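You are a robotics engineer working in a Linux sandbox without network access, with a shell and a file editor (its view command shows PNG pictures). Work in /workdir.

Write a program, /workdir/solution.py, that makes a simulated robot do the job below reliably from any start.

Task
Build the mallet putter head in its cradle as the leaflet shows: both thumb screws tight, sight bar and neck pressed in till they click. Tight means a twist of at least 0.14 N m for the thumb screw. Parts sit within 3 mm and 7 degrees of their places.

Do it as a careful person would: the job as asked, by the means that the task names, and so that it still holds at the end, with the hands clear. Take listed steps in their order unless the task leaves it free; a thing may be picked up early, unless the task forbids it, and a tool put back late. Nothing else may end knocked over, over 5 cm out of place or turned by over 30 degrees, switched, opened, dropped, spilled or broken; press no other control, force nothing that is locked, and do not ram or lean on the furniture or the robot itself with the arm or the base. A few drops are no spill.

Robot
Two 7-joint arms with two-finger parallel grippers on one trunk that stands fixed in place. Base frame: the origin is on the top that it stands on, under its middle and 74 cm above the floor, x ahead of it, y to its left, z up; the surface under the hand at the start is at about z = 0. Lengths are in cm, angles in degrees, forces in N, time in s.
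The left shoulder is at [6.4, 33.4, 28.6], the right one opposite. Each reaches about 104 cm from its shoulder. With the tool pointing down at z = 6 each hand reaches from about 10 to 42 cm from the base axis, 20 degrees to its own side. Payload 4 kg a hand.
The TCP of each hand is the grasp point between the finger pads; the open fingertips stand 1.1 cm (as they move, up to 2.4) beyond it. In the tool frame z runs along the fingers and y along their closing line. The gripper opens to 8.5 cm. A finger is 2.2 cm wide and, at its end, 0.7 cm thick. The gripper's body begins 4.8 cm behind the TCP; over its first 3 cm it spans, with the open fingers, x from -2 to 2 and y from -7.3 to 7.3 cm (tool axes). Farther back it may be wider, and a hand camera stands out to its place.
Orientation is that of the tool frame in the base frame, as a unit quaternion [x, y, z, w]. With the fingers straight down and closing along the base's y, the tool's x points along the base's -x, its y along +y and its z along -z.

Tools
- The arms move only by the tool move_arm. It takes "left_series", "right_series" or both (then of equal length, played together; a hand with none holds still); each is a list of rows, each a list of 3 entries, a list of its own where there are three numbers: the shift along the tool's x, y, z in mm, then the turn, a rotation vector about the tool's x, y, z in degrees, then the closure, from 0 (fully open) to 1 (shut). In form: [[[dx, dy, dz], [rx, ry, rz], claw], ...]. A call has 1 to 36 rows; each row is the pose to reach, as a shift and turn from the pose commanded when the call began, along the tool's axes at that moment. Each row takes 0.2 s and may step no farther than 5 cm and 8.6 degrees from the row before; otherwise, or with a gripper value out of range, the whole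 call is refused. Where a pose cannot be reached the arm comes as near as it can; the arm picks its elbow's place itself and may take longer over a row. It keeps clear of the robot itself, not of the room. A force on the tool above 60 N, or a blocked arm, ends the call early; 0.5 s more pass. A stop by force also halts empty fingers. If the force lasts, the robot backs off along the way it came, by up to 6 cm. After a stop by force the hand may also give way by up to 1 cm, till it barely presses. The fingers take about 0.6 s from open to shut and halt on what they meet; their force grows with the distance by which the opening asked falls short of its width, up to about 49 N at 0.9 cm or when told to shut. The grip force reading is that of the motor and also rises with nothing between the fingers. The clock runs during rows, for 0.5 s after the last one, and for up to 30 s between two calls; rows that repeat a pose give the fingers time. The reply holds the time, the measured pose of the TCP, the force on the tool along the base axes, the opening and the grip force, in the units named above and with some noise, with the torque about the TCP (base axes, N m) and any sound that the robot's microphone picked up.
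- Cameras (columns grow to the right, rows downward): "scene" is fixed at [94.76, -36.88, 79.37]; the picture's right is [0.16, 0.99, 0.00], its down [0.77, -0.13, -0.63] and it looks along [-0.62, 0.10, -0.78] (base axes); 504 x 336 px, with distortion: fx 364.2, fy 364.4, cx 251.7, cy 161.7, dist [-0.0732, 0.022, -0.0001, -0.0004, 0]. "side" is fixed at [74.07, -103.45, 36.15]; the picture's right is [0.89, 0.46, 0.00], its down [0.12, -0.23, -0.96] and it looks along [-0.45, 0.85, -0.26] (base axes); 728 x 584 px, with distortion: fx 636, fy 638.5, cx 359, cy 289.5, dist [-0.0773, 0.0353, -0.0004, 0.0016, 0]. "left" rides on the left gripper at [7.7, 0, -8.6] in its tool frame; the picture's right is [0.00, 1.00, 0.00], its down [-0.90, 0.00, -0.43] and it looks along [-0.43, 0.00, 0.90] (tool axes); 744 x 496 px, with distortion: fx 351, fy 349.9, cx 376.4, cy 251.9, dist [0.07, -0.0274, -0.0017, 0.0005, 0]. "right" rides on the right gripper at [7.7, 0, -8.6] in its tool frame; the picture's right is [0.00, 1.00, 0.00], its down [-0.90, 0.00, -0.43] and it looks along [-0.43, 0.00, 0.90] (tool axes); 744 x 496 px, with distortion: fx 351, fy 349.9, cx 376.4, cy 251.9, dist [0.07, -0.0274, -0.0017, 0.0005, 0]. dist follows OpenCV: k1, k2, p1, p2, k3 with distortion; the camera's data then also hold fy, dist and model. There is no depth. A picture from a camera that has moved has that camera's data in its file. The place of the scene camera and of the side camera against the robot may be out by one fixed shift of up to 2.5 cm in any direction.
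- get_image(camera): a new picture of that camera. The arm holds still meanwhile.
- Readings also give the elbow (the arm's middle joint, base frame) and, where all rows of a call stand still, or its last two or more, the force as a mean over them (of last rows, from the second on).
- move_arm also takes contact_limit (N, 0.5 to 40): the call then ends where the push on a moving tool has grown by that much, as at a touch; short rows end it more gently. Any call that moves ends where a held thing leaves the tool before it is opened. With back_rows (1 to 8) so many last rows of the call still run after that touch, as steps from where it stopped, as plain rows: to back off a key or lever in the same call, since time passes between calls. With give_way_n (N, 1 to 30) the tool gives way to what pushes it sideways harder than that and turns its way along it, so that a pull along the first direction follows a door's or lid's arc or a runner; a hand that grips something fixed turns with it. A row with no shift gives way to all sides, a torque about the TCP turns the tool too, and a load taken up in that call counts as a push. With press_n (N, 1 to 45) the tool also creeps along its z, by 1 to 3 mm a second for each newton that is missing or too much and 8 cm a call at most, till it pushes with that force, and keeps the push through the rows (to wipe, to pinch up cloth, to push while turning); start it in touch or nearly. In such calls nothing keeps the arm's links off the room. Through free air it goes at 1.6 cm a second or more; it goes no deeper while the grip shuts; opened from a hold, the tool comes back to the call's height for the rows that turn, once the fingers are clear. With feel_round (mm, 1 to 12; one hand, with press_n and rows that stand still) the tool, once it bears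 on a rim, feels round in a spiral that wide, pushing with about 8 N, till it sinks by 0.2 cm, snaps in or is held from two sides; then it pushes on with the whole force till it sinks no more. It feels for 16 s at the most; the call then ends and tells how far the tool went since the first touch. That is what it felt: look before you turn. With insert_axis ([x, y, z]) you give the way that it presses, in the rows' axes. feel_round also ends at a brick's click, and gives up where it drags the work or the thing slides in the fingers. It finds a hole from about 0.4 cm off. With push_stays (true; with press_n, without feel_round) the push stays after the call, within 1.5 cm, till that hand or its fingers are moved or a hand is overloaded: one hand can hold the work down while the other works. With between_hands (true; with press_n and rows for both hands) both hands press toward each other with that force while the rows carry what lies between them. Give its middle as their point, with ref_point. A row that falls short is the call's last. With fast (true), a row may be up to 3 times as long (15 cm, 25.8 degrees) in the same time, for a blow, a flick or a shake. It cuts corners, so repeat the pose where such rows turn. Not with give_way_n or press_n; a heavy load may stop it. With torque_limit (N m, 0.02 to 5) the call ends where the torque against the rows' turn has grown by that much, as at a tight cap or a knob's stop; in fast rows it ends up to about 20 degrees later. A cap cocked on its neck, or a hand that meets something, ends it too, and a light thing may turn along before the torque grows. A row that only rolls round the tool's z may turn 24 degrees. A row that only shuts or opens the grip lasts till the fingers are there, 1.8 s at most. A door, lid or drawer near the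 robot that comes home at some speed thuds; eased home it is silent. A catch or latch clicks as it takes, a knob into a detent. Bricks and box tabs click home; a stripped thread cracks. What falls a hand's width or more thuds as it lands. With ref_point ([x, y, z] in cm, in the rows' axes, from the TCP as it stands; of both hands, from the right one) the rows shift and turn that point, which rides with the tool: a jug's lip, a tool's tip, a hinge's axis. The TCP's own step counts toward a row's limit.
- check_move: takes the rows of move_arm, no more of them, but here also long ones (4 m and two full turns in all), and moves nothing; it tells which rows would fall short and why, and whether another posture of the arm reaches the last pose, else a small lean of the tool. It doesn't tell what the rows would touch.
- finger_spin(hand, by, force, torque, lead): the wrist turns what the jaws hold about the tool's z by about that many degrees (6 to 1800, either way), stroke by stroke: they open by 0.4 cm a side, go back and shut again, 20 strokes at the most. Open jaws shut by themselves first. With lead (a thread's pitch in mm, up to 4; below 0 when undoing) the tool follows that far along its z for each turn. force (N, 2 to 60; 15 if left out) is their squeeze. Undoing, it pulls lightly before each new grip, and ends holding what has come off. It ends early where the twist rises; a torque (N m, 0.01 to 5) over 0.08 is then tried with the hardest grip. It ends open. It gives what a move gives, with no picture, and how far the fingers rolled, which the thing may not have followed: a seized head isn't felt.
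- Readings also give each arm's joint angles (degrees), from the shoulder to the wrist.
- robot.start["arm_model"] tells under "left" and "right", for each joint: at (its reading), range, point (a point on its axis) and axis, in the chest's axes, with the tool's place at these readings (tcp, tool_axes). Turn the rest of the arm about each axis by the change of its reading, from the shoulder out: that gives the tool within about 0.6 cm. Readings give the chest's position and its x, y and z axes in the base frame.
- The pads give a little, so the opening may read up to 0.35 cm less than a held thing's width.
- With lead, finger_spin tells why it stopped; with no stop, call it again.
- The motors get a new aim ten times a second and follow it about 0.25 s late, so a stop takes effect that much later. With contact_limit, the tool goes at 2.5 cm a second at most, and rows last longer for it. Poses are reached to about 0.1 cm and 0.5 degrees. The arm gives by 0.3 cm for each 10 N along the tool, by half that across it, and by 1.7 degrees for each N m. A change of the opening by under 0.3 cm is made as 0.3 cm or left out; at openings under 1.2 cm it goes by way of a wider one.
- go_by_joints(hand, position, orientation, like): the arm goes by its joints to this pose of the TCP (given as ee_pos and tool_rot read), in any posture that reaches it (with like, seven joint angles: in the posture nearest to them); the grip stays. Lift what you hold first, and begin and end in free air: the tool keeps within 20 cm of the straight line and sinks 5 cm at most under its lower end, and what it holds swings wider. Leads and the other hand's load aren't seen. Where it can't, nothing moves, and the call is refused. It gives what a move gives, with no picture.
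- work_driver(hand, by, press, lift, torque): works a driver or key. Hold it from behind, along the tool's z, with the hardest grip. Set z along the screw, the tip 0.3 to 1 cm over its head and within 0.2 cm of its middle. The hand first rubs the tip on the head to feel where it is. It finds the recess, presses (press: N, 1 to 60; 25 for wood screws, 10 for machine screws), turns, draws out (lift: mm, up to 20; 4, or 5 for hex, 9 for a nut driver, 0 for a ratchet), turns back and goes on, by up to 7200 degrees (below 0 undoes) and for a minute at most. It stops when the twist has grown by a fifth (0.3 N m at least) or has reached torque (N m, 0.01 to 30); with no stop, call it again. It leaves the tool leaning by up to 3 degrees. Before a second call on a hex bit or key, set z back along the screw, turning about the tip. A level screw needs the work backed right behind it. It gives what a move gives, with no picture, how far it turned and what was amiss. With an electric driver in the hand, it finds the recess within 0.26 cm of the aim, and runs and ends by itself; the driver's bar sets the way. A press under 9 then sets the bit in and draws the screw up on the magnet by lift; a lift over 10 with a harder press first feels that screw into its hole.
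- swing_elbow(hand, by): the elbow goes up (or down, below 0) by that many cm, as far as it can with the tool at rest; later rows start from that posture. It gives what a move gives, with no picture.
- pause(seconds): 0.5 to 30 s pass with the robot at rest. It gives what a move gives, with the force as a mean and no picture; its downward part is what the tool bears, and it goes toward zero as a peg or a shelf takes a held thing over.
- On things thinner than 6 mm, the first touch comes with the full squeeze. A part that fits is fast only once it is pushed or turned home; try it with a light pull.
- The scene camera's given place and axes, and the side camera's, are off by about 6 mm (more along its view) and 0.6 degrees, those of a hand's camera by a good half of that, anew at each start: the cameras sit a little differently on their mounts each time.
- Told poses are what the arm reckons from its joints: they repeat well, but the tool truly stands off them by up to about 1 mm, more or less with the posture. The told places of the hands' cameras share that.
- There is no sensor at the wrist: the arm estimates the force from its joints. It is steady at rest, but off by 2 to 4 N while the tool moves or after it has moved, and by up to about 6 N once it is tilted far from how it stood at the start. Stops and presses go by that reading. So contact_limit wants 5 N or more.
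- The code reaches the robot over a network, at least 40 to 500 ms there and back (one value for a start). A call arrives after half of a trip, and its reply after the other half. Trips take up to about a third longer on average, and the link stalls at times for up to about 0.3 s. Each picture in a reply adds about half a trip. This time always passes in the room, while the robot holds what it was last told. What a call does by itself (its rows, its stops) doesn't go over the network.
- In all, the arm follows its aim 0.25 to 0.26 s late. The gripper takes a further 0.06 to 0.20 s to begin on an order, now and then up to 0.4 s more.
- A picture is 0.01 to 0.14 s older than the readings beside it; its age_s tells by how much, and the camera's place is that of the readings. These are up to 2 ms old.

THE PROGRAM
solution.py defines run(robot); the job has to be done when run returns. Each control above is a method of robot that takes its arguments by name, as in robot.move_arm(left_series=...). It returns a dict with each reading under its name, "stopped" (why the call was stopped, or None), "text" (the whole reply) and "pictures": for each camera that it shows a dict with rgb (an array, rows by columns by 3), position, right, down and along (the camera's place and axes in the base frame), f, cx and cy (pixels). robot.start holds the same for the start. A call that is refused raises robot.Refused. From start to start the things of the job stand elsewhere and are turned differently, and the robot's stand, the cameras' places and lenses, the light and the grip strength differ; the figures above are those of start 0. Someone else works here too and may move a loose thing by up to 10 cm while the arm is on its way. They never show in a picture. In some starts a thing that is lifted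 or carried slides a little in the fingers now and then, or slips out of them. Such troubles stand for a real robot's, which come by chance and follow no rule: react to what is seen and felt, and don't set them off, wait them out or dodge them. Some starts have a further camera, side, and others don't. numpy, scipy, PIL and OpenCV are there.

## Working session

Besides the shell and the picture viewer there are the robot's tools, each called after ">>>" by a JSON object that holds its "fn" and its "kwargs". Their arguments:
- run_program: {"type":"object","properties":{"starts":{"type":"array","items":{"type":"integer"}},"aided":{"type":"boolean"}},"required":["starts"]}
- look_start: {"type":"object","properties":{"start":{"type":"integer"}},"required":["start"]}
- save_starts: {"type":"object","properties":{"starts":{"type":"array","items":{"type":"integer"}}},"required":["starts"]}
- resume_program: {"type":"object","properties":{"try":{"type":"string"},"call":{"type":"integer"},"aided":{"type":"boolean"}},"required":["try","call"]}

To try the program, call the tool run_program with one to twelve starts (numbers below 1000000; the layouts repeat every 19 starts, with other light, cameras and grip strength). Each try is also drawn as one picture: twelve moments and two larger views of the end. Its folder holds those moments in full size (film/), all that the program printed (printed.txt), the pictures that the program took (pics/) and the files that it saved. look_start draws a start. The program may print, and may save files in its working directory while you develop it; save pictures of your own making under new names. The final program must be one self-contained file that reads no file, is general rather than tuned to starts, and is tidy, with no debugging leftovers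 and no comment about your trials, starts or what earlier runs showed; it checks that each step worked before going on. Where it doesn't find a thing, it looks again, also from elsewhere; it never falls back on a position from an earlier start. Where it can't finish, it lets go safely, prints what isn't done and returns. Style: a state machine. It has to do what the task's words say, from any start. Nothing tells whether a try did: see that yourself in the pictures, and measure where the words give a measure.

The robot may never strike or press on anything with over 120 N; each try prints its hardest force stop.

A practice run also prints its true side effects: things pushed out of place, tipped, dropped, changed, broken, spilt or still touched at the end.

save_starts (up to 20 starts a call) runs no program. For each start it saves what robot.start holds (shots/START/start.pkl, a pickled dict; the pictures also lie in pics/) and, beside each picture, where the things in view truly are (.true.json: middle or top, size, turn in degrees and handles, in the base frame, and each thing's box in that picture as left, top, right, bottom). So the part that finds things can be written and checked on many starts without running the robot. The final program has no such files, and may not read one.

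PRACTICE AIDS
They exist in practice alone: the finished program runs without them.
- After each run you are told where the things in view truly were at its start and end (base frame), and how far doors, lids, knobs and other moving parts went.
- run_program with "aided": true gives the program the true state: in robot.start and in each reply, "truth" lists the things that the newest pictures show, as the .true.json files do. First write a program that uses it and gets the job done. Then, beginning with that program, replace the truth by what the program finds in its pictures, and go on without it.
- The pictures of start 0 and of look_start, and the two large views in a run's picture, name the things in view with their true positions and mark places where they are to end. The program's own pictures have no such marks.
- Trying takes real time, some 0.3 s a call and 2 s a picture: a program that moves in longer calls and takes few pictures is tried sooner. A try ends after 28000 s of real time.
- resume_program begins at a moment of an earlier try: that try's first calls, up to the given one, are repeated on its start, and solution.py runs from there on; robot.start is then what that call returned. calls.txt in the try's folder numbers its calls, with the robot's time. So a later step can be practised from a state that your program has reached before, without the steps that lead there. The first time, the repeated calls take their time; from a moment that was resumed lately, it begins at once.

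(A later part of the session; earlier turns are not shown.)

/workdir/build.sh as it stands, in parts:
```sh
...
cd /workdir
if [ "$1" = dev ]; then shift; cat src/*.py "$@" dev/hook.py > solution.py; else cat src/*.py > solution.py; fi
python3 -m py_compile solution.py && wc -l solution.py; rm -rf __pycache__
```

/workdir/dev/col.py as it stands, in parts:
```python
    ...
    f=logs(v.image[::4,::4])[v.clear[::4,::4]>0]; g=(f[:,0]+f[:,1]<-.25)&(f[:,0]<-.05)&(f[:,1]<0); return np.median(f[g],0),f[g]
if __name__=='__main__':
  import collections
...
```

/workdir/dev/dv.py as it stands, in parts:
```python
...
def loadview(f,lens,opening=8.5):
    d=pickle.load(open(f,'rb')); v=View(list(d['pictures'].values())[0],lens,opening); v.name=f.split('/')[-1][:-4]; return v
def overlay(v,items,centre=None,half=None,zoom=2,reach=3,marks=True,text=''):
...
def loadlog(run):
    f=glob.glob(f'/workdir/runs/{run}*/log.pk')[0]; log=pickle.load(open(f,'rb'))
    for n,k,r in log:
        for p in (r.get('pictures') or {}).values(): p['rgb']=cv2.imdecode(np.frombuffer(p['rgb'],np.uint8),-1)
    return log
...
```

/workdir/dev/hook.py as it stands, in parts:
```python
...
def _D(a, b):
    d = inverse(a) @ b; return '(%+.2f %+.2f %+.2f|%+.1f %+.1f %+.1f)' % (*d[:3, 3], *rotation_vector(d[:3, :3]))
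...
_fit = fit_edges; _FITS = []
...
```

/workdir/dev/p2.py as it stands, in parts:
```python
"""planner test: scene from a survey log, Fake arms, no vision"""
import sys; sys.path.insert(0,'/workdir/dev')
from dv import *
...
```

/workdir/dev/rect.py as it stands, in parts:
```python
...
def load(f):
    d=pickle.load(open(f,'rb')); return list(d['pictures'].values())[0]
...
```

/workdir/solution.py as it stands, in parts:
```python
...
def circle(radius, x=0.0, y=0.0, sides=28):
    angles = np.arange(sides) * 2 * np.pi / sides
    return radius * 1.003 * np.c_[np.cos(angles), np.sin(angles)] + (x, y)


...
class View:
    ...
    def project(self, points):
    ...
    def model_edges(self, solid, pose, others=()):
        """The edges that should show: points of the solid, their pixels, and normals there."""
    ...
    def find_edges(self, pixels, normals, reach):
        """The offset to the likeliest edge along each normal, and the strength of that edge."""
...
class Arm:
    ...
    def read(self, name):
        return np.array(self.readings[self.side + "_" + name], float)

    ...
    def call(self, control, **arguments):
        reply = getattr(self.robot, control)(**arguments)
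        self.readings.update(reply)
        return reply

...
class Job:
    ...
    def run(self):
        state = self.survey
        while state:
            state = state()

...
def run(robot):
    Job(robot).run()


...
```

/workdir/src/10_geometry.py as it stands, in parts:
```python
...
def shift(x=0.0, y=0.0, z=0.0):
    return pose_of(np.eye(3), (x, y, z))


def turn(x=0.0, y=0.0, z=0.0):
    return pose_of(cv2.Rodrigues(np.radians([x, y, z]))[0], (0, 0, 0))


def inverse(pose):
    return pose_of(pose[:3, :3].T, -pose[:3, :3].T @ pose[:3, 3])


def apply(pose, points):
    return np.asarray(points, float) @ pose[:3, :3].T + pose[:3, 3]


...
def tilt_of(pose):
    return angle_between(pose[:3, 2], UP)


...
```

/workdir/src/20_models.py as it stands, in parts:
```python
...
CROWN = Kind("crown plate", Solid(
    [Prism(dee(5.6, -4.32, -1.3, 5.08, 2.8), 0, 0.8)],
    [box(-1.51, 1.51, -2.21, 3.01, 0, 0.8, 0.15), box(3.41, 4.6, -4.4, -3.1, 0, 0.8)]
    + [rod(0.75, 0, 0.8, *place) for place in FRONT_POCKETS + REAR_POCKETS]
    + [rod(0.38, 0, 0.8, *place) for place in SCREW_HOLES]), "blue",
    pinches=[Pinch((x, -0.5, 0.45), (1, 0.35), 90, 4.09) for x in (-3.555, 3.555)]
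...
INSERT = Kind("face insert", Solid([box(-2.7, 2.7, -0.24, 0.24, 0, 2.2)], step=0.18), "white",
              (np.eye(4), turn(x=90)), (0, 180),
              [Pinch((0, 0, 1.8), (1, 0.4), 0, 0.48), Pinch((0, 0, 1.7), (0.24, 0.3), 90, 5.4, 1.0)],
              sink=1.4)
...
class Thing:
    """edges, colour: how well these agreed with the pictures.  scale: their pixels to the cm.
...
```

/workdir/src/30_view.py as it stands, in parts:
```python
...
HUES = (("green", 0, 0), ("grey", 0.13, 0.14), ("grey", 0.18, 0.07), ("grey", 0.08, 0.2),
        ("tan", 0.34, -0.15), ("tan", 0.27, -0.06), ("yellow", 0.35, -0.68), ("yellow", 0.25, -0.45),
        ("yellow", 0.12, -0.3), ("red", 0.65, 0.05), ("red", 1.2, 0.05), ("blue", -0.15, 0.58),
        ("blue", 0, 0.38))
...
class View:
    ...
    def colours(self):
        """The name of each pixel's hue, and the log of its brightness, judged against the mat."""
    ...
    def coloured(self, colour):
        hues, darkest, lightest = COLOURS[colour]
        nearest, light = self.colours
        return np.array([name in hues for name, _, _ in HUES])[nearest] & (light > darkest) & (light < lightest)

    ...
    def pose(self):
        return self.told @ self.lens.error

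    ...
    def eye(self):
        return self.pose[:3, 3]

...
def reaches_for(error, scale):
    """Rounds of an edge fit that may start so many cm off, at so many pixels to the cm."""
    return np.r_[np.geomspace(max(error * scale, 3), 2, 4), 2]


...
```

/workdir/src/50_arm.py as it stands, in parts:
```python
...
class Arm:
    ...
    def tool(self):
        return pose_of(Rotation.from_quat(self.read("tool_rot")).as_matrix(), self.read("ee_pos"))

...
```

```bash
cd /workdir && cut -c1-330 runs/009_start23/trace.txt | head -175
```

```text
SURVEY t=0
   #5 pic
   #8 pic
    cradle [35.68 -20.85 -0.02|y-45.1 t0.0] 0.70/0.84 s9 
    leaflet [51.80 -2.62 -0.02|y-48.1 t0.0] 0.00/0.00 s0 
    parts block [53.80 -38.71 -0.03|y-53.7 t0.0] 0.78/0.88 s10 
    mallet body [13.86 -17.79 -0.00|y-95.6 t0.0] 0.79/0.85 s8 
    crown plate [14.73 14.63 0.09|y98.2 t5.6] 0.66/0.80 s8 LOOSE
    crown rest [12.99 5.25 -0.01|y134.9 t0.0] 0.56/0.89 s8 
    sight bar [33.76 -37.86 0.32|y149.6 t2.4] 0.79/0.88 s10 LOOSE
    thumb screw [31.56 -9.04 -0.20|y-4.4 t1.2] 0.82/0.76 s9 LOOSE
    red weight [40.09 -40.09 -0.00|y0.5 t0.0] 0.71/0.87 s9 
    brass weight [65.55 -35.65 -0.00|y3.5 t0.0] 0.69/0.87 s8 
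    red weight [51.30 -53.37 -0.00|y2.0 t0.0] 0.67/0.90 s8 
    brass weight [24.96 -5.73 -0.00|y-1.5 t0.0] 0.65/0.89 s9 
    putter neck [17.57 -27.82 0.64|y-173.9 t90.0] 0.72/0.73 s8 
    face insert [54.08 -32.31 0.17|y-53.1 t0.0] 0.85/0.57 s11 
    thumb screw [28.80 -25.91 0.00|y4.1 t0.0] 0.71/0.60 s9 
CHOOSE t=15
LOCATE t=15
   #12 pic
    mallet body [13.70 -17.73 -0.03|y-95.9 t0.0] 0.81/0.95 s14 
PLAN t=30
    left w4.4 seat=True cost 0.6 pick [  48.  -81.    3.   -0.   -0. -105.] place [ 58. -62.   4.   0.  -0. -73.] [35.68 -20.85 0.78|y-45.1 t0.0]
APPROACH t=30
   #14 pic
   fit measure mallet body 0.72 (+0.05 +0.02 -0.04|+0.0 +0.0 +0.1)
PICK t=32
   #16 move_arm {'contact_limit': 10} z3.20 F [-0.2, 0.4, -0.6] o 6.44  
CARRY t=41
ALIGN t=44
   #23 pic
   fit align mallet body 0.66 (-0.05 +0.01 +0.01|-0.0 +0.1 -0.1)
   fit anchor cradle 0.75 (+0.02 -0.01 -0.06|-0.0 +0.0 +0.0)
    place z 3.94 held (-0.04 +0.00 +0.01|-0.0 +0.1 -0.1)
SET_DOWN t=44
   #28 move_arm {'contact_limit': 8} z3.94 F [1.4, 0.9, -2.0] o 4.41  
FASTEN t=53
CHECK t=53
   #32 pic
   fit anchor cradle 0.79 (+0.04 +0.00 +0.00|-0.0 +0.0 +0.0)
   fit check mallet body 0.82 (-0.01 +0.01 -0.01|+0.2 -0.1 -0.4)
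>> done: mallet body into the cradle
CHOOSE t=54
LOCATE t=54
   #36 pic
    face insert [54.16 -32.44 0.00|y126.3 t0.0] 0.94/0.77 s17 
PLAN t=66
    right w0.5 seat=True cost 0.9 pick [ 48.   1.   4.  -0.   0. 126.] place [ 28.  19.   5.   0.   0. 116.] [32.41 -24.12 1.12|y-45.4 t0.0]
APPROACH t=66
   #38 pic
   fit measure face insert 0.94 (+0.02 -0.04 +0.00|-0.0 -0.0 +0.1)
PICK t=68
   #40 move_arm {'contact_limit': 10} z3.99 F [-0.3, -0.2, 0.5] o 2.49  
CARRY t=76
ALIGN t=78
   #47 pic
   fit align face insert 0.93 (-0.04 -0.01 -0.00|-0.2 +0.1 -0.1)
   fit anchor cradle 0.77 (+0.03 -0.05 +0.01|+0.0 -0.0 +0.0)
    place z 5.12 held (-0.05 -0.02 -0.00|-0.2 +0.1 -0.1)
SET_DOWN t=78
   #52 move_arm {'contact_limit': 8} z5.15 F [-0.4, -1.5, 0.6] o 0.44  
FASTEN t=89
CHECK t=89
   #56 pic
   fit anchor cradle 0.73 (-0.01 +0.04 +0.03|-0.0 -0.0 -0.0)
   fit check face insert 0.91 (-0.01 -0.00 +0.00|+0.0 -0.1 +0.1)
>> done: face insert into its slot
CHOOSE t=90
LOCATE t=90
   #58 pic
    brass weight [65.73 -35.83 -0.00|y4.3 t0.0] 0.62/0.74 s18 
PLAN t=97
    right w1.2 seat=True cost 0.3 pick [60. -3.  4. -0.  0. 37.] place [29. 28.  5. -0. -0.  1.] [31.59 -19.20 1.17|y-150.4 t0.0]
APPROACH t=97
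   #60 pic
   fit measure brass weight 0.66 (-0.00 -0.00 -0.00|-0.0 +0.0 +0.9)
PICK t=100
   #62 move_arm {'contact_limit': 10} z3.96 F [0.0, 0.4, 1.2] o 3.25  
CARRY t=108
ALIGN t=113
   #69 pic
   fit align brass weight 0.63 (-0.05 +0.00 -0.00|-0.2 +0.1 +0.0)
   fit anchor cradle 0.73 (-0.09 +0.02 +0.01|-0.0 -0.0 -0.0)
    place z 5.07 held (-0.05 -0.01 -0.00|-0.2 +0.1 +0.0)
SET_DOWN t=113
   #74 move_arm {'contact_limit': 8} z5.01 F [-0.3, -0.2, 0.4] o 1.27  
FASTEN t=122
CHECK t=122
   #78 pic
   fit anchor cradle 0.77 (+0.03 -0.01 +0.01|-0.0 +0.0 +0.0)
   fit check brass weight 0.73 (+0.03 +0.04 -0.02|+0.1 -0.0 -0.0)
>> done: brass weight into the left front pocket
CHOOSE t=124
LOCATE t=124
   #80 pic
    brass weight [25.04 -5.70 -0.00|y3.3 t0.0] 0.67/0.77 s18 
PLAN t=127
    right w1.2 seat=True cost 0.0 pick [ 33.  55.   4.   0.   0. -37.] place [32. 14.  5. -0. -0.  0.] [37.28 -25.03 1.19|y14.6 t0.1]
APPROACH t=127
   #82 pic
   fit measure brass weight 0.65 (-0.03 +0.00 -0.00|-0.0 +0.0 +2.8)
PICK t=130
   #84 move_arm {'contact_limit': 10} z3.95 F [0.4, 0.3, 2.5] o 3.19  
CARRY t=138
ALIGN t=141
   #91 pic
   fit align brass weight 0.69 (-0.11 -0.00 -0.00|+0.0 -0.5 -0.0)
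   fit anchor cradle 0.70 (-0.01 +0.04 +0.02|-0.0 -0.0 -0.0)
    place z 5.11 held (-0.09 -0.00 -0.00|+0.0 -0.5 -0.0)
SET_DOWN t=141
   #96 move_arm {'contact_limit': 8} z5.13 F [0.3, 0.2, 3.5] o 1.27  
FASTEN t=150
CHECK t=150
   #100 pic
   fit anchor cradle 0.75 (+0.02 -0.00 -0.05|-0.0 +0.0 +0.3)
   fit check brass weight 0.68 (+0.03 +0.07 -0.03|-0.1 -0.0 -0.0)
>> done: brass weight into the right front pocket
CHOOSE t=151
LOCATE t=151
   #102 pic
    red weight [40.07 -40.11 -0.00|y-0.2 t0.0] 0.65/0.91 s18 
PLAN t=156
    right w1.2 seat=True cost 0.0 pick [ 35. -12.   4.  -0.  -0.  57.] place [34. 29.  5. -0.  0. 16.] [35.49 -16.64 1.15|y44.9 t0.1]
APPROACH t=156
   #104 pic
   fit measure red weight 0.61 (-0.01 +0.01 -0.00|-0.0 +0.0 +2.8)
PICK t=159
   #106 move_arm {'contact_limit': 10} z3.89 F [0.3, -0.9, 1.6] o 3.15  
CARRY t=167
ALIGN t=170
   #113 pic
   fit align red weight 0.49 (-0.18 -0.00 -0.01|+0.0 -1.9 -0.0)
   fit anchor cradle 0.67 (+0.00 -0.05 -0.00|-0.0 +0.0 -0.1)
    place z 5.05 held (-0.08 +0.00 +0.00|+0.0 -1.9 -0.0)
SET_DOWN t=170
   #118 move_arm {'contact_limit': 8} z5.11 F [-0.3, -1.3, 6.1] o 1.27  
FASTEN t=179
CHECK t=179
   #122 pic
   fit anchor cradle 0.74 (-0.01 +0.05 +0.01|-0.0 +0.0 +0.1)
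   fit check red weight 0.70 (+0.02 +0.07 -0.01|-0.1 +0.0 +0.0)
>> done: red weight into the left rear pocket
CHOOSE t=181
LOCATE t=181
   #124 pic
    red weight [51.35 -53.40 -0.00|y-3.8 t0.0] 0.62/0.89 s18 
PLAN t=186
    right w1.2 seat=True cost 0.0 pick [ 50. -24.   4.   0.   0. -25.] place [ 36.  20.   5.  -0.   0. -65.] [39.85 -21.03 1.17|y134.8 t0.2]
APPROACH t=186
   #126 pic
   fit measure red weight 0.68 (+0.01 -0.00 -0.00|+0.0 +0.0 +2.6)
PICK t=189
   #128 move_arm {'contact_limit': 10} z3.83 F [0.7, -0.5, 0.7] o 3.29  
CARRY t=198
ALIGN t=202
   #135 pic
   fit align red weight 0.53 (-0.07 -0.00 -0.00|-0.0 -1.8 +0.0)
   fit anchor cradle 0.68 (+0.06 +0.03 +0.02|-0.0 +0.0 +0.1)
    place z 5.09 held (+0.02 -0.00 +0.00|-0.0 -1.8 +0.0)
SET_DOWN t=202
   #140 move_arm {'contact_limit': 8} z5.12 F [-0.2, 0.7, 2.8] o 1.27  
FASTEN t=211
CHECK t=211
   #144 pic
   fit anchor cradle 0.73 (-0.01 -0.00 +0.01|-0.0 +0.0 -0.2)
   fit check red weight 0.75 (-0.02 -0.04 -0.01|+0.1 -0.2 -0.1)
>> done: red weight into the right rear pocket
CHOOSE t=213
LOCATE t=213
   #147 pic
    crown plate [15.02 14.44 0.42|y98.9 t5.4] 0.79/0.88 s14 LOOSE
PLAN t=221
    right w4.1 seat=True cost 0.7 pick [ 55.  78.   3.   3.   5. 111.] place [33. 17.  5. -0.  0. 28.] [35.73 -20.77 2.59|y-45.2 t0.2]
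APPROACH t=221
```

View /workdir/runs/009_start23/film.png

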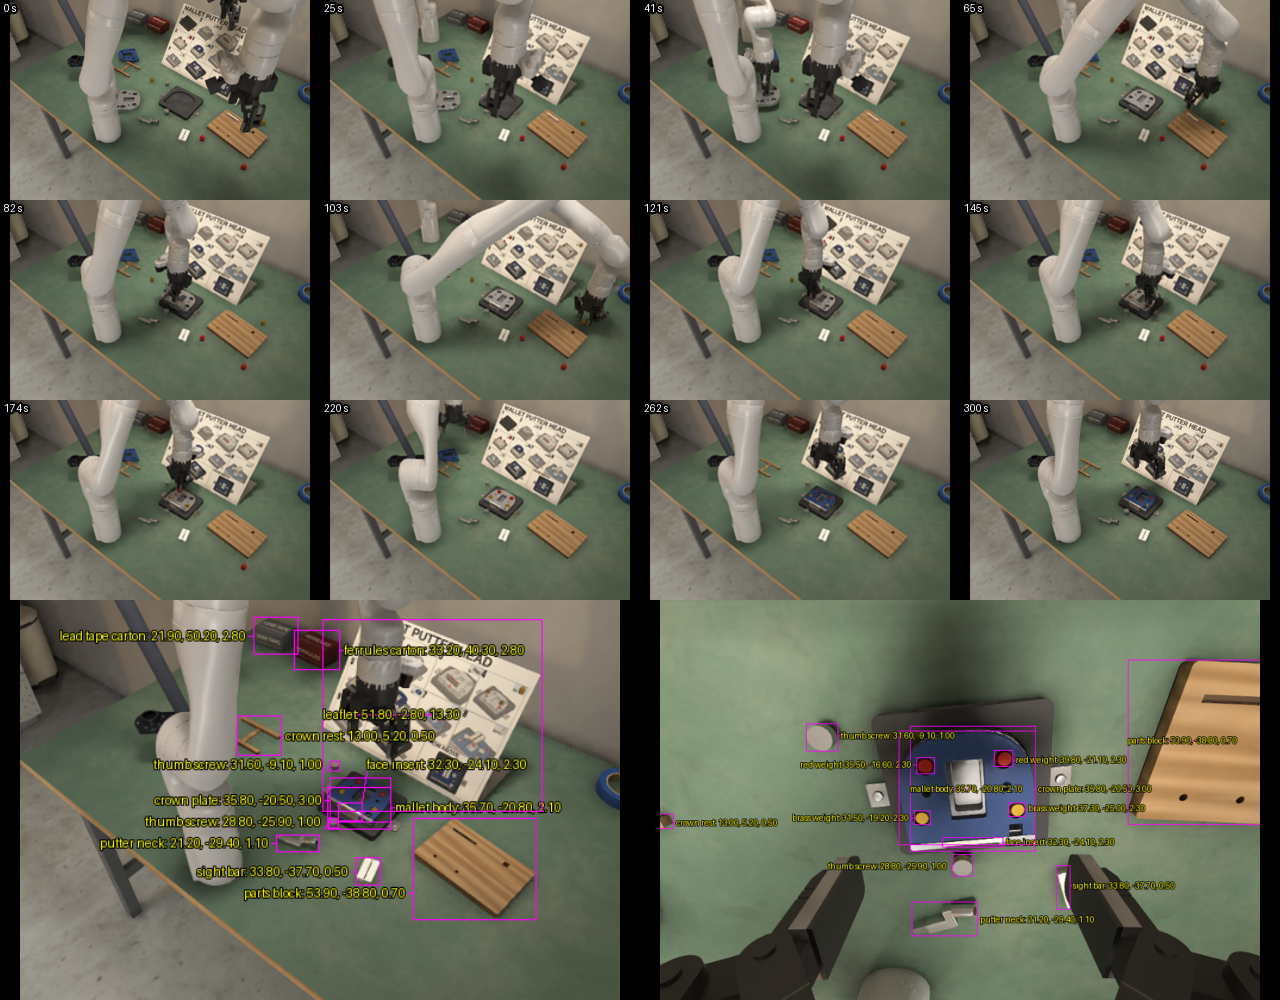

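```bash
cd /workdir && cut -c1-420 runs/009_start23/trace.txt | sed -n 175,205p; echo; cut -c1-330 runs/009_start30/trace.txt | sed -n '1,18p;36,60p'
```

```text
APPROACH t=221
   #149 pic
   fit measure crown plate 0.69 (+0.02 +0.11 +0.20|+0.9 +0.4 -0.2)
PICK t=225
   #151 move_arm {'contact_limit': 10} z2.81 F [0.1, -0.1, 2.6] o 6.12  
CARRY t=232
ALIGN t=238
   #157 pic
   fit align crown plate 0.28 (+0.00 -0.02 +0.02|+1.0 +0.6 +0.1)
   fit anchor cradle 0.55 (-0.02 -0.09 -0.04|+0.0 +0.0 -0.0)
    place z 5.05 held (-0.02 +0.02 +0.09|+1.0 +0.6 +0.1)
SET_DOWN t=238
   #162 move_arm {'contact_limit': 8} z5.91 F [2.0, -0.4, 1.0] o 4.08 STOP stopped in row 4 (right hand): the force on the tool changed by as much as was asked; the commanded pose now lies on the row's line, as far along as the tool got
   #163 move_arm {'press_n': 12, 'feel_round': 3} z5.80 F [-0.4, 2.0, 5.7] o 0.0 STOP the right tool went since the first touch: [-0.16, 0.15, 0.19] stopped in row 3 (right hand): the held thing left the tool; the commanded pose is now the measured one
LOST t=246
   #167 pic
>> crown plate on to the body: the crown plate slipped out of the fingers
LOCATE t=250
    crown plate [35.70 -20.83 6.41|y-45.3 t1.2] 0.69/0.91 s20 LOOSE
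CHOOSE t=250
SEARCH t=250
   #169 pic
CHOOSE t=252
LOCATE t=252
   #171 pic
    crown plate [35.13 -20.82 1.50|y-44.8 t0.0] 0.80/0.60 s14 
PLAN t=254
>> crown plate on to the body: no grip found for the crown plate
LOCATE t=254
   #173 pic
    crown plate [35.14 -20.86 1.49|y-45.0 t0.0] 0.83/0.56 s14 

SURVEY t=0
   #5 pic
   #8 pic
    cradle [35.68 -20.91 0.00|y-45.0 t0.0] 0.69/0.91 s9 
    leaflet [49.13 4.09 0.00|y-45.9 t0.0] 0.00/0.00 s0 
    parts block [52.74 -38.07 -0.03|y-37.5 t0.0] 0.62/0.86 s10 
    mallet body [27.78 -6.92 -0.04|y104.7 t0.0] 0.71/0.93 s9 
    crown plate [6.39 -15.22 -0.37|y145.6 t0.3] 0.95/0.85 s7 LOOSE
    crown rest [12.88 5.24 -0.02|y135.1 t0.0] 0.83/0.87 s8 
    sight bar [28.09 -39.04 -0.00|y42.3 t0.0] 0.87/0.73 s8 
    red weight [24.49 -24.76 -0.00|y0.0 t0.0] 0.66/0.84 s8 
    red weight [44.77 -18.75 -0.00|y3.8 t0.0] 0.73/0.75 s11 
    brass weight [41.26 -45.22 -0.00|y0.6 t0.0] 0.67/0.80 s12 
    thumb screw [24.20 -33.01 0.25|y39.9 t57.5] 0.66/0.75 s8 
    putter neck [43.04 -54.38 0.63|y-154.3 t90.0] 0.56/0.71 s12 
    brass weight [41.46 -27.50 0.50|y-1.2 t0.0] 0.72/0.60 s10 
    face insert [51.19 -31.85 0.16|y-37.2 t0.0] 0.68/0.54 s11 
    thumb screw [62.31 -19.65 -0.00|y-0.6 t0.0] 0.55/0.56 s9 
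SET_DOWN t=49
   #28 move_arm {'contact_limit': 8} z3.87 F [1.8, 1.1, 0.6] o 4.39  
FASTEN t=58
CHECK t=58
   #32 swing_elbow {'hand': 'left', 'by': 30} z13.46 F [1.3, 0.7, 1.3] o 8.52  
   #33 pic
   fit anchor cradle 0.90 (+0.02 -0.02 +0.01|-0.0 +0.0 -0.1)
   fit check mallet body 0.83 (-0.00 -0.07 -0.04|+0.1 +0.1 +0.2)
>> done: mallet body into the cradle
CHOOSE t=62
LOCATE t=62
   #36 pic
>> face insert into its slot: the face insert is not where it was seen
    face insert [51.19 -31.85 0.16|y-37.2 t0.0] 0.68/0.54 s11 
CHOOSE t=71
SEARCH t=71
   #38 pic
CHOOSE t=75
LOCATE t=75
   #40 pic
>> face insert into its slot: the face insert is not where it was seen
    face insert [51.22 -31.93 0.16|y-37.4 t0.0] 0.94/0.85 s13 
CHOOSE t=78
SEARCH t=78
   #42 pic
```

```bash
cd /workdir && sed -n 1,30p dev/dv.py && cat > dev/rp.py <<'EOF'
"""replay a logged run offline: python3 dev/rp.py RUN CALL -> job object at that call (import use)"""
import sys,os; os.environ['REPLAY']='1'; sys.path.insert(0,'/workdir/dev')
import pickle,glob,cv2,numpy as np
class End(Exception): pass
def loadlog(run):
    f=glob.glob(f'/workdir/runs/{run}*/log.pk')[0]; log=pickle.load(open(f,'rb'))
    for n,k,r in log:
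        for p in (r.get('pictures') or {}).values(): p['rgb']=cv2.imdecode(np.frombuffer(p['rgb'],np.uint8),-1)
    return log
class Replay:
    class Refused(Exception): pass
    def __init__(s,log,upto): s.log=log; s.start=log[0][2]; s.i=0; s.upto=upto
    def __getattr__(s,name):
        def f(**kw):
            s.i+=1
            if s.i>s.upto or s.i>=len(s.log): raise End()
            n,k,r=s.log[s.i]
            if n!=name: print('DIVERGED at',s.i,n,name); raise End()
            return r
        return f
def replay(run,upto,src=None):
    G={}; d=glob.glob(f'/workdir/runs/{run}*/')[0]
    src=src or (d+'solution.py' if os.path.exists(d+'solution.py') else '/workdir/solution.py')
    exec(compile(open(src).read(),src,'exec'),G)
    job=G['Job'](G['Spy'](Replay(loadlog(run),upto)))
    try: job.run()
    except End: pass
    return G,job
EOF
ls runs/009_start23 runs/009_start23/pics | head -30
```

```text
"""dev helpers: exec the src files into this namespace"""
import glob, pickle, sys, os, json, time
for _f in sorted(glob.glob('/workdir/src/*.py')): exec(compile(open(_f).read(),_f,'exec'))
np.set_printoptions(linewidth=200,suppress=True,precision=3)
def loadview(f,lens,opening=8.5):
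    d=pickle.load(open(f,'rb')); v=View(list(d['pictures'].values())[0],lens,opening); v.name=f.split('/')[-1][:-4]; return v
def overlay(v,items,centre=None,half=None,zoom=2,reach=3,marks=True,text=''):
    im=cv2.resize(v.rgb,None,fx=zoom,fy=zoom,interpolation=cv2.INTER_CUBIC)
    Z=lambda p:tuple(int(round(a)) for a in (np.array(p)+.5)*zoom-.5)
    for solid,pose in items:
        pts,px,n=v.model_edges(solid,pose)
        if len(pts)<2: continue
        off,s=v.find_edges(px,n,reach)
        for p,o,t in zip(px,off,edge_trust(s)):
            cv2.circle(im,Z(p),1,((0,255,0) if abs(o)<.7 else (255,255,0) if abs(o)<1.4 else (255,0,0)) if t>.3 and marks else (255,0,255),-1)
    if centre is not None:
        c=Z(v.project(np.array(centre,float))); h=[int(a*zoom) for a in np.broadcast_to(half,2)]
        im=cv2.copyMakeBorder(im,h[1],h[1],h[0],h[0],cv2.BORDER_CONSTANT)
        c=np.clip(c,0,[v.rgb.shape[1]*zoom,v.rgb.shape[0]*zoom]).astype(int)
        im=im[c[1]:c[1]+2*h[1],c[0]:c[0]+2*h[0]].copy()
    cv2.putText(im,getattr(v,'name','')+' '+text,(2,12),0,.42,(255,255,0))
    return im
def save(f,ims,cols):
    h=max(i.shape[0] for i in ims); w=max(i.shape[1] for i in ims)
    W=np.zeros((h*((len(ims)+cols-1)//cols),w*cols,3),np.uint8)
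    for k,i in enumerate(ims): W[(k//cols)*h:(k//cols)*h+i.shape[0],(k%cols)*w:(k%cols)*w+i.shape[1]]=i
    cv2.imwrite(f,W[...,::-1])
def P(pose): return '[%.3f %.3f %.3f | yaw %.2f tilt %.2f]'%(*pose[:3,3],yaw_of(pose),tilt_of(pose))
def L(lens): return np.r_[lens.error[:3,3],rotation_vector(lens.error[:3,:3])]
def fit_shape(make,par,free,groups,rounds=(4,3,2,2),sig=0.15):
runs/009_start23:
calls.txt
film
film.png
log.pk
pics
printed.txt
solution.py
trace.txt

runs/009_start23/pics:
000_left.json
000_left.png
000_right.json
000_right.png
000_scene.json
000_scene.png
000_side.json
000_side.png
006_left.json
006_left.png
010_right.json
010_right.png
016_left.json
016_left.png
018_left.json
018_left.png
029_left.json
029_left.png
040_left.json
```

```bash
cd /workdir && cat > dev/ov.py <<'EOF'
"""python3 dev/ov.py RUN call[,call..] [zoom half]: replays and draws the scene's models over those pictures, as known when the next picture/move is made"""
import sys; sys.path.insert(0,'/workdir/dev')
from rp import *
def overlay(G,v,items,centre=None,half=None,zoom=2,reach=3,text='',others=()):
    im=cv2.resize(v.rgb,None,fx=zoom,fy=zoom,interpolation=cv2.INTER_CUBIC)
    Z=lambda p:tuple(int(round(a)) for a in (np.array(p)+.5)*zoom-.5)
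    for t in items:
        pts,px,n=v.model_edges(t.kind.solid,t.pose,[o for o in items if o is not t and o.kind.name!='leaflet'])
        if len(pts)<2: continue
        off,s=v.find_edges(px,n,reach)
        for p,o,w in zip(px,off,G['edge_trust'](s)):
            cv2.circle(im,Z(p),1,((0,255,0) if abs(o)<.7 else (255,255,0) if abs(o)<1.4 else (255,0,0)) if w>.3 else (255,0,255),-1)
    if centre is not None:
        c=Z(v.project(np.array(centre,float))); h=[int(a*zoom) for a in np.broadcast_to(half,2)]
        im=cv2.copyMakeBorder(im,h[1],h[1],h[0],h[0],cv2.BORDER_CONSTANT)
        c=np.clip(c,0,[v.rgb.shape[1]*zoom,v.rgb.shape[0]*zoom]).astype(int)
        im=im[c[1]:c[1]+2*h[1],c[0]:c[0]+2*h[0]].copy()
    cv2.putText(im,text,(2,12),0,.42,(255,255,0))
    return im
def save(f,ims,cols):
    h=max(i.shape[0] for i in ims); w=max(i.shape[1] for i in ims)
    W=np.zeros((h*((len(ims)+cols-1)//cols),w*cols,3),np.uint8)
    for k,i in enumerate(ims): W[(k//cols)*h:(k//cols)*h+i.shape[0],(k%cols)*w:(k%cols)*w+i.shape[1]]=i
    cv2.imwrite(f,W[...,::-1])
def snapshots(run,calls):
    """for each picture call: (view, copy of things at the next robot call, part centre)"""
    import copy
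    G={}; d=glob.glob(f'/workdir/runs/{run}*/')[0]; exec(compile(open(d+'solution.py').read(),d+'solution.py','exec'),G)
    G['print']=lambda *a:None
    rb=Replay(loadlog(run),max(calls)); job=G['Job'](G['Spy'](rb)); out={}; views={}
    look=G['Arm'].look
    def spylook(s,other):
        v=look(s,other); views[rb.i]=v; return v
    G['Arm'].look=spylook
    ga=Replay.__getattr__
    class R2(Replay):
        def __getattr__(s,name):
            f=ga(s,name)
            def g(**kw):
                if s.i in calls and s.i in views and s.i not in out:
                    v=copy.copy(views[s.i]); v.lens=copy.copy(v.lens)
                    out[s.i]=(v,[copy.copy(t) for t in job.scene.things],job.part.centre if job.part else None)
                return f(**kw)
            return g
    rb.__class__=R2
    try: job.run()
    except End: pass
    return G,job,out
if __name__=='__main__':
    run=sys.argv[1]; calls=[int(c) for c in sys.argv[2].split(',')]; zoom=float(sys.argv[3]) if len(sys.argv)>3 else 1; half=[int(a) for a in sys.argv[4].split(',')] if len(sys.argv)>4 else None
    G,job,out=snapshots(run,calls); ims=[]
    for c in calls:
        v,things,centre=out[c]; things=[t for t in things if t.kind.name!='leaflet']
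        ims.append(overlay(G,v,things,centre if half else None,half,zoom,text=f'{run} #{c}'))
        if len(sys.argv)>5: ims.append(overlay(G,v,[],centre if half else None,half,zoom))
    save('/workdir/tmp/ov.png',ims,min(len(ims),max(1,int(1500//ims[0].shape[1]))))
EOF
export OMP_NUM_THREADS=1 OPENBLAS_NUM_THREADS=1; time python3 dev/ov.py 009_start23 147,149,157,171 1 && cp tmp/ov.png tmp/ov1.png && python3 dev/ov.py 009_start30 36,38,40 3 80,60 raw
```

```text
real	0m34.208s
user	0m32.808s
sys	0m1.265s
```

View /workdir/tmp/ov1.png

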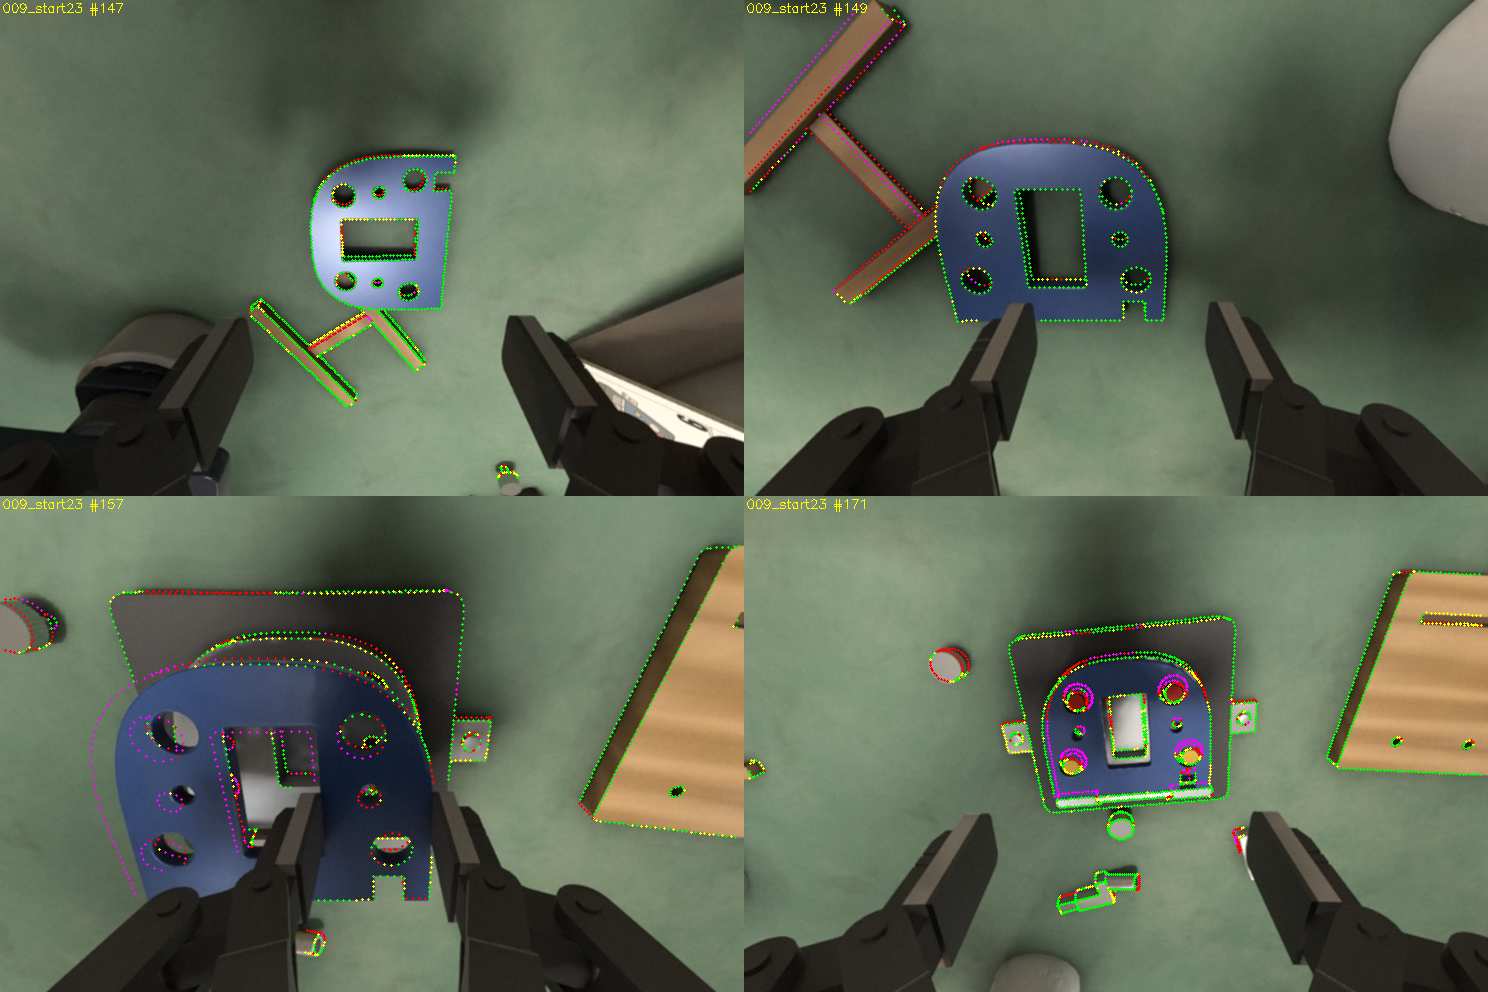

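View /workdir/tmp/ov.png

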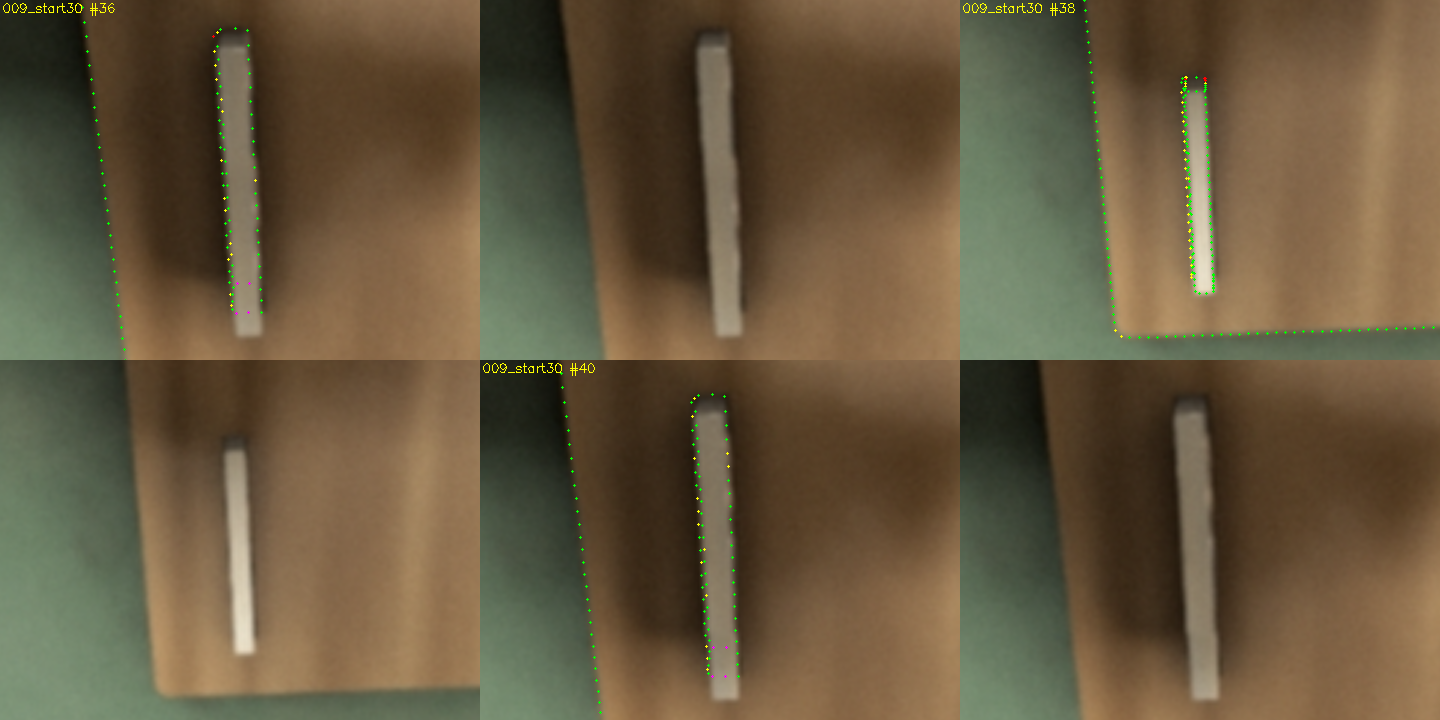

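```bash
cd /workdir && cat > tmp/a1.py <<'EOF'
import sys; sys.path.insert(0,'/workdir/dev')
from ov import *
np.set_printoptions(precision=2,suppress=True,linewidth=200)
G,job,out=snapshots('009_start23',[147,149,157]); globals().update({k:v for k,v in G.items() if not k.startswith('__') and k!='print'})
v,things,c=out[157]; cr=[t for t in things if t.kind is CROWN][0]; p0=cr.pose.copy(); tool=v.tool
print('held',_D(np.eye(4),inverse(tool)@p0))
for a in (-12,-8,-4,0,4,8,12):
    t=Thing(CROWN,tool@shift(z=2)@turn(x=a)@shift(z=-2)@inverse(tool)@p0)
    s=_fit([t],[v],(0.5,0.5,0.5,8,8,8),reaches_for(.4,25))
    print(a,'%.2f'%s,_D(np.eye(4),inverse(tool)@t.pose@inverse(p0)@tool), 'tilt %.1f'%tilt_of(t.pose))
log=loadlog('009_start23')
for i in range(148,164):
    n,k,r=log[i]
    if n!='get_image': print(i,n,r['time'],r['right_ee_pos'],r['right_force'],r['right_ft_torque'],r['right_opening'],r['right_finger_force'])
    else: print(i,[ (t['name'],t.get('middle'),t.get('size'),{a:b for a,b in t.items() if a not in('name','middle','size','box','boxes')}) for t in r['truth'] if 'crown p' in t['name']])
EOF
export OMP_NUM_THREADS=1 OPENBLAS_NUM_THREADS=1; python3 tmp/a1.py
```

```text
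held (+0.51 -3.58 +2.42|-126.4 -126.5 -0.4)
-12 0.46 (-0.05 -0.20 +0.57|-7.1 -6.1 -0.1) tilt 8.3
-8 0.79 (+0.01 -0.03 +0.42|-1.9 -5.5 -0.2) tilt 5.1
-4 0.79 (+0.01 -0.03 +0.42|-1.9 -5.4 -0.2) tilt 5.1
0 0.43 (+0.06 +0.13 +0.36|+3.9 -6.2 +0.3) tilt 7.6
4 0.44 (+0.06 +0.12 +0.30|+3.8 -5.1 +0.1) tilt 6.8
8 0.32 (+0.10 +0.26 +0.16|+8.0 -3.7 -0.1) tilt 9.6
12 0.27 (+0.16 +0.38 +0.03|+11.8 -2.6 -0.5) tilt 13.0
148 move_arm 225.0 [15.38, 18.39, 8.49] [0.3, -0.8, 1.4] [0.13, 0.16, 0.04] 6.12 0.1
149 [('crown plate', None, [11.2, 9.4, 0.8], {'centre': [14.6, 14.5, 1.1], 'yaw': 99.0, 'tilt': 5, 'foot_top_z': [0.0, 2.1]})]
150 move_arm 226.3 [15.21, 18.33, 4.89] [0.3, -1.5, 1.1] [0.19, 0.04, -0.04] 6.12 0.1
151 move_arm 228.1 [15.15, 18.28, 2.81] [0.1, -0.1, 2.6] [0.06, -0.08, 0.0] 6.12 0.0
152 move_arm 229.0 [15.15, 18.29, 2.83] [0.3, -0.9, 0.8] [0.16, -0.09, -0.03] 6.12 0.1
153 move_arm 230.8 [15.15, 18.29, 2.81] [0.7, -0.5, 0.9] [0.13, -0.01, -0.05] 4.08 45.0
154 move_arm 232.4 [15.15, 18.29, 5.88] [-0.8, -1.1, -1.2] [0.25, -0.1, -0.06] 4.08 45.6
155 move_arm 236.5 [34.23, -18.89, 8.45] [-1.3, -1.2, -1.0] [-0.02, -0.26, 0.03] 4.08 45.1
156 move_arm 238.1 [37.85, -23.75, 8.85] [-1.4, -0.6, 0.6] [-0.02, -0.32, -0.09] 4.08 45.5
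157 [('crown plate', None, [11.2, 9.4, 0.8], {'centre': [35.9, -20.7, 6.3], 'yaw': -45.0, 'tilt': 5, 'foot_top_z': [5.4, 7.2]})]
158 move_arm 239.7 [37.9, -23.61, 6.4] [-0.1, -2.7, 5.2] [0.29, 0.06, 0.07] 4.08 44.9
159 move_arm 240.6 [37.88, -23.63, 6.18] [0.8, 1.1, 4.2] [0.1, 0.18, -0.1] 4.08 45.0
160 move_arm 241.4 [37.86, -23.8, 6.2] [1.2, 1.6, 4.4] [0.0, 0.28, -0.13] 4.08 45.0
161 move_arm 242.3 [37.9, -23.71, 6.13] [-0.6, -0.8, 3.3] [-0.15, 0.02, 0.04] 4.08 45.4
162 move_arm 243.8 [37.83, -23.61, 5.91] [2.0, -0.4, 1.0] [-0.09, 0.17, 0.0] 4.08 45.0
163 move_arm 245.7 [37.68, -23.52, 5.8] [-0.4, 2.0, 5.7] [-0.27, 0.09, 0.03] 0.0 36.1
```

```bash
cd /workdir && cat > tmp/a2.py <<'EOF'
import sys; sys.path.insert(0,'/workdir/dev')
from ov import *
np.set_printoptions(precision=2,suppress=True,linewidth=200)
G,job,out=snapshots('009_start30',[33,36,38]); globals().update({k:v for k,v in G.items() if not k.startswith('__') and k!='print'})
ins=[t for t in out[38][1] if t.kind is INSERT][0]
for c in (36,38):
    v=out[c][0]; px=v.project(apply(ins.pose,[(x,0,2.2) for x in (-2,-1,0,1,2)])).round().astype(int)
    print(c,[HUES[h] for h in v.colours[0][px[:,1],px[:,0]]],v.colours[1][px[:,1],px[:,0]],v.image[px[:,1],px[:,0]].round())
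    print(np.median(v.image[v.coloured('mat')&v.clear],0))
EOF
export OMP_NUM_THREADS=1 OPENBLAS_NUM_THREADS=1; python3 tmp/a2.py
```

```text
36 [('grey', 0.18, 0.07), ('grey', 0.18, 0.07), ('grey', 0.18, 0.07), ('grey', 0.18, 0.07), ('grey', 0.18, 0.07)] [ 0.03 -0.06 -0.14 -0.13 -0.17] [[155. 142. 117.]
 [143. 129. 106.]
 [131. 119.  98.]
 [132. 120.  99.]
 [127. 115.  95.]]
[116.38 137.78 108.73]
38 [('grey', 0.18, 0.07), ('grey', 0.18, 0.07), ('grey', 0.18, 0.07), ('grey', 0.18, 0.07), ('grey', 0.18, 0.07)] [0.5  0.44 0.38 0.28 0.15] [[228. 220. 197.]
 [218. 206. 181.]
 [207. 194. 169.]
 [188. 175. 151.]
 [164. 153. 130.]]
[110.88 129.73 102.82]
```

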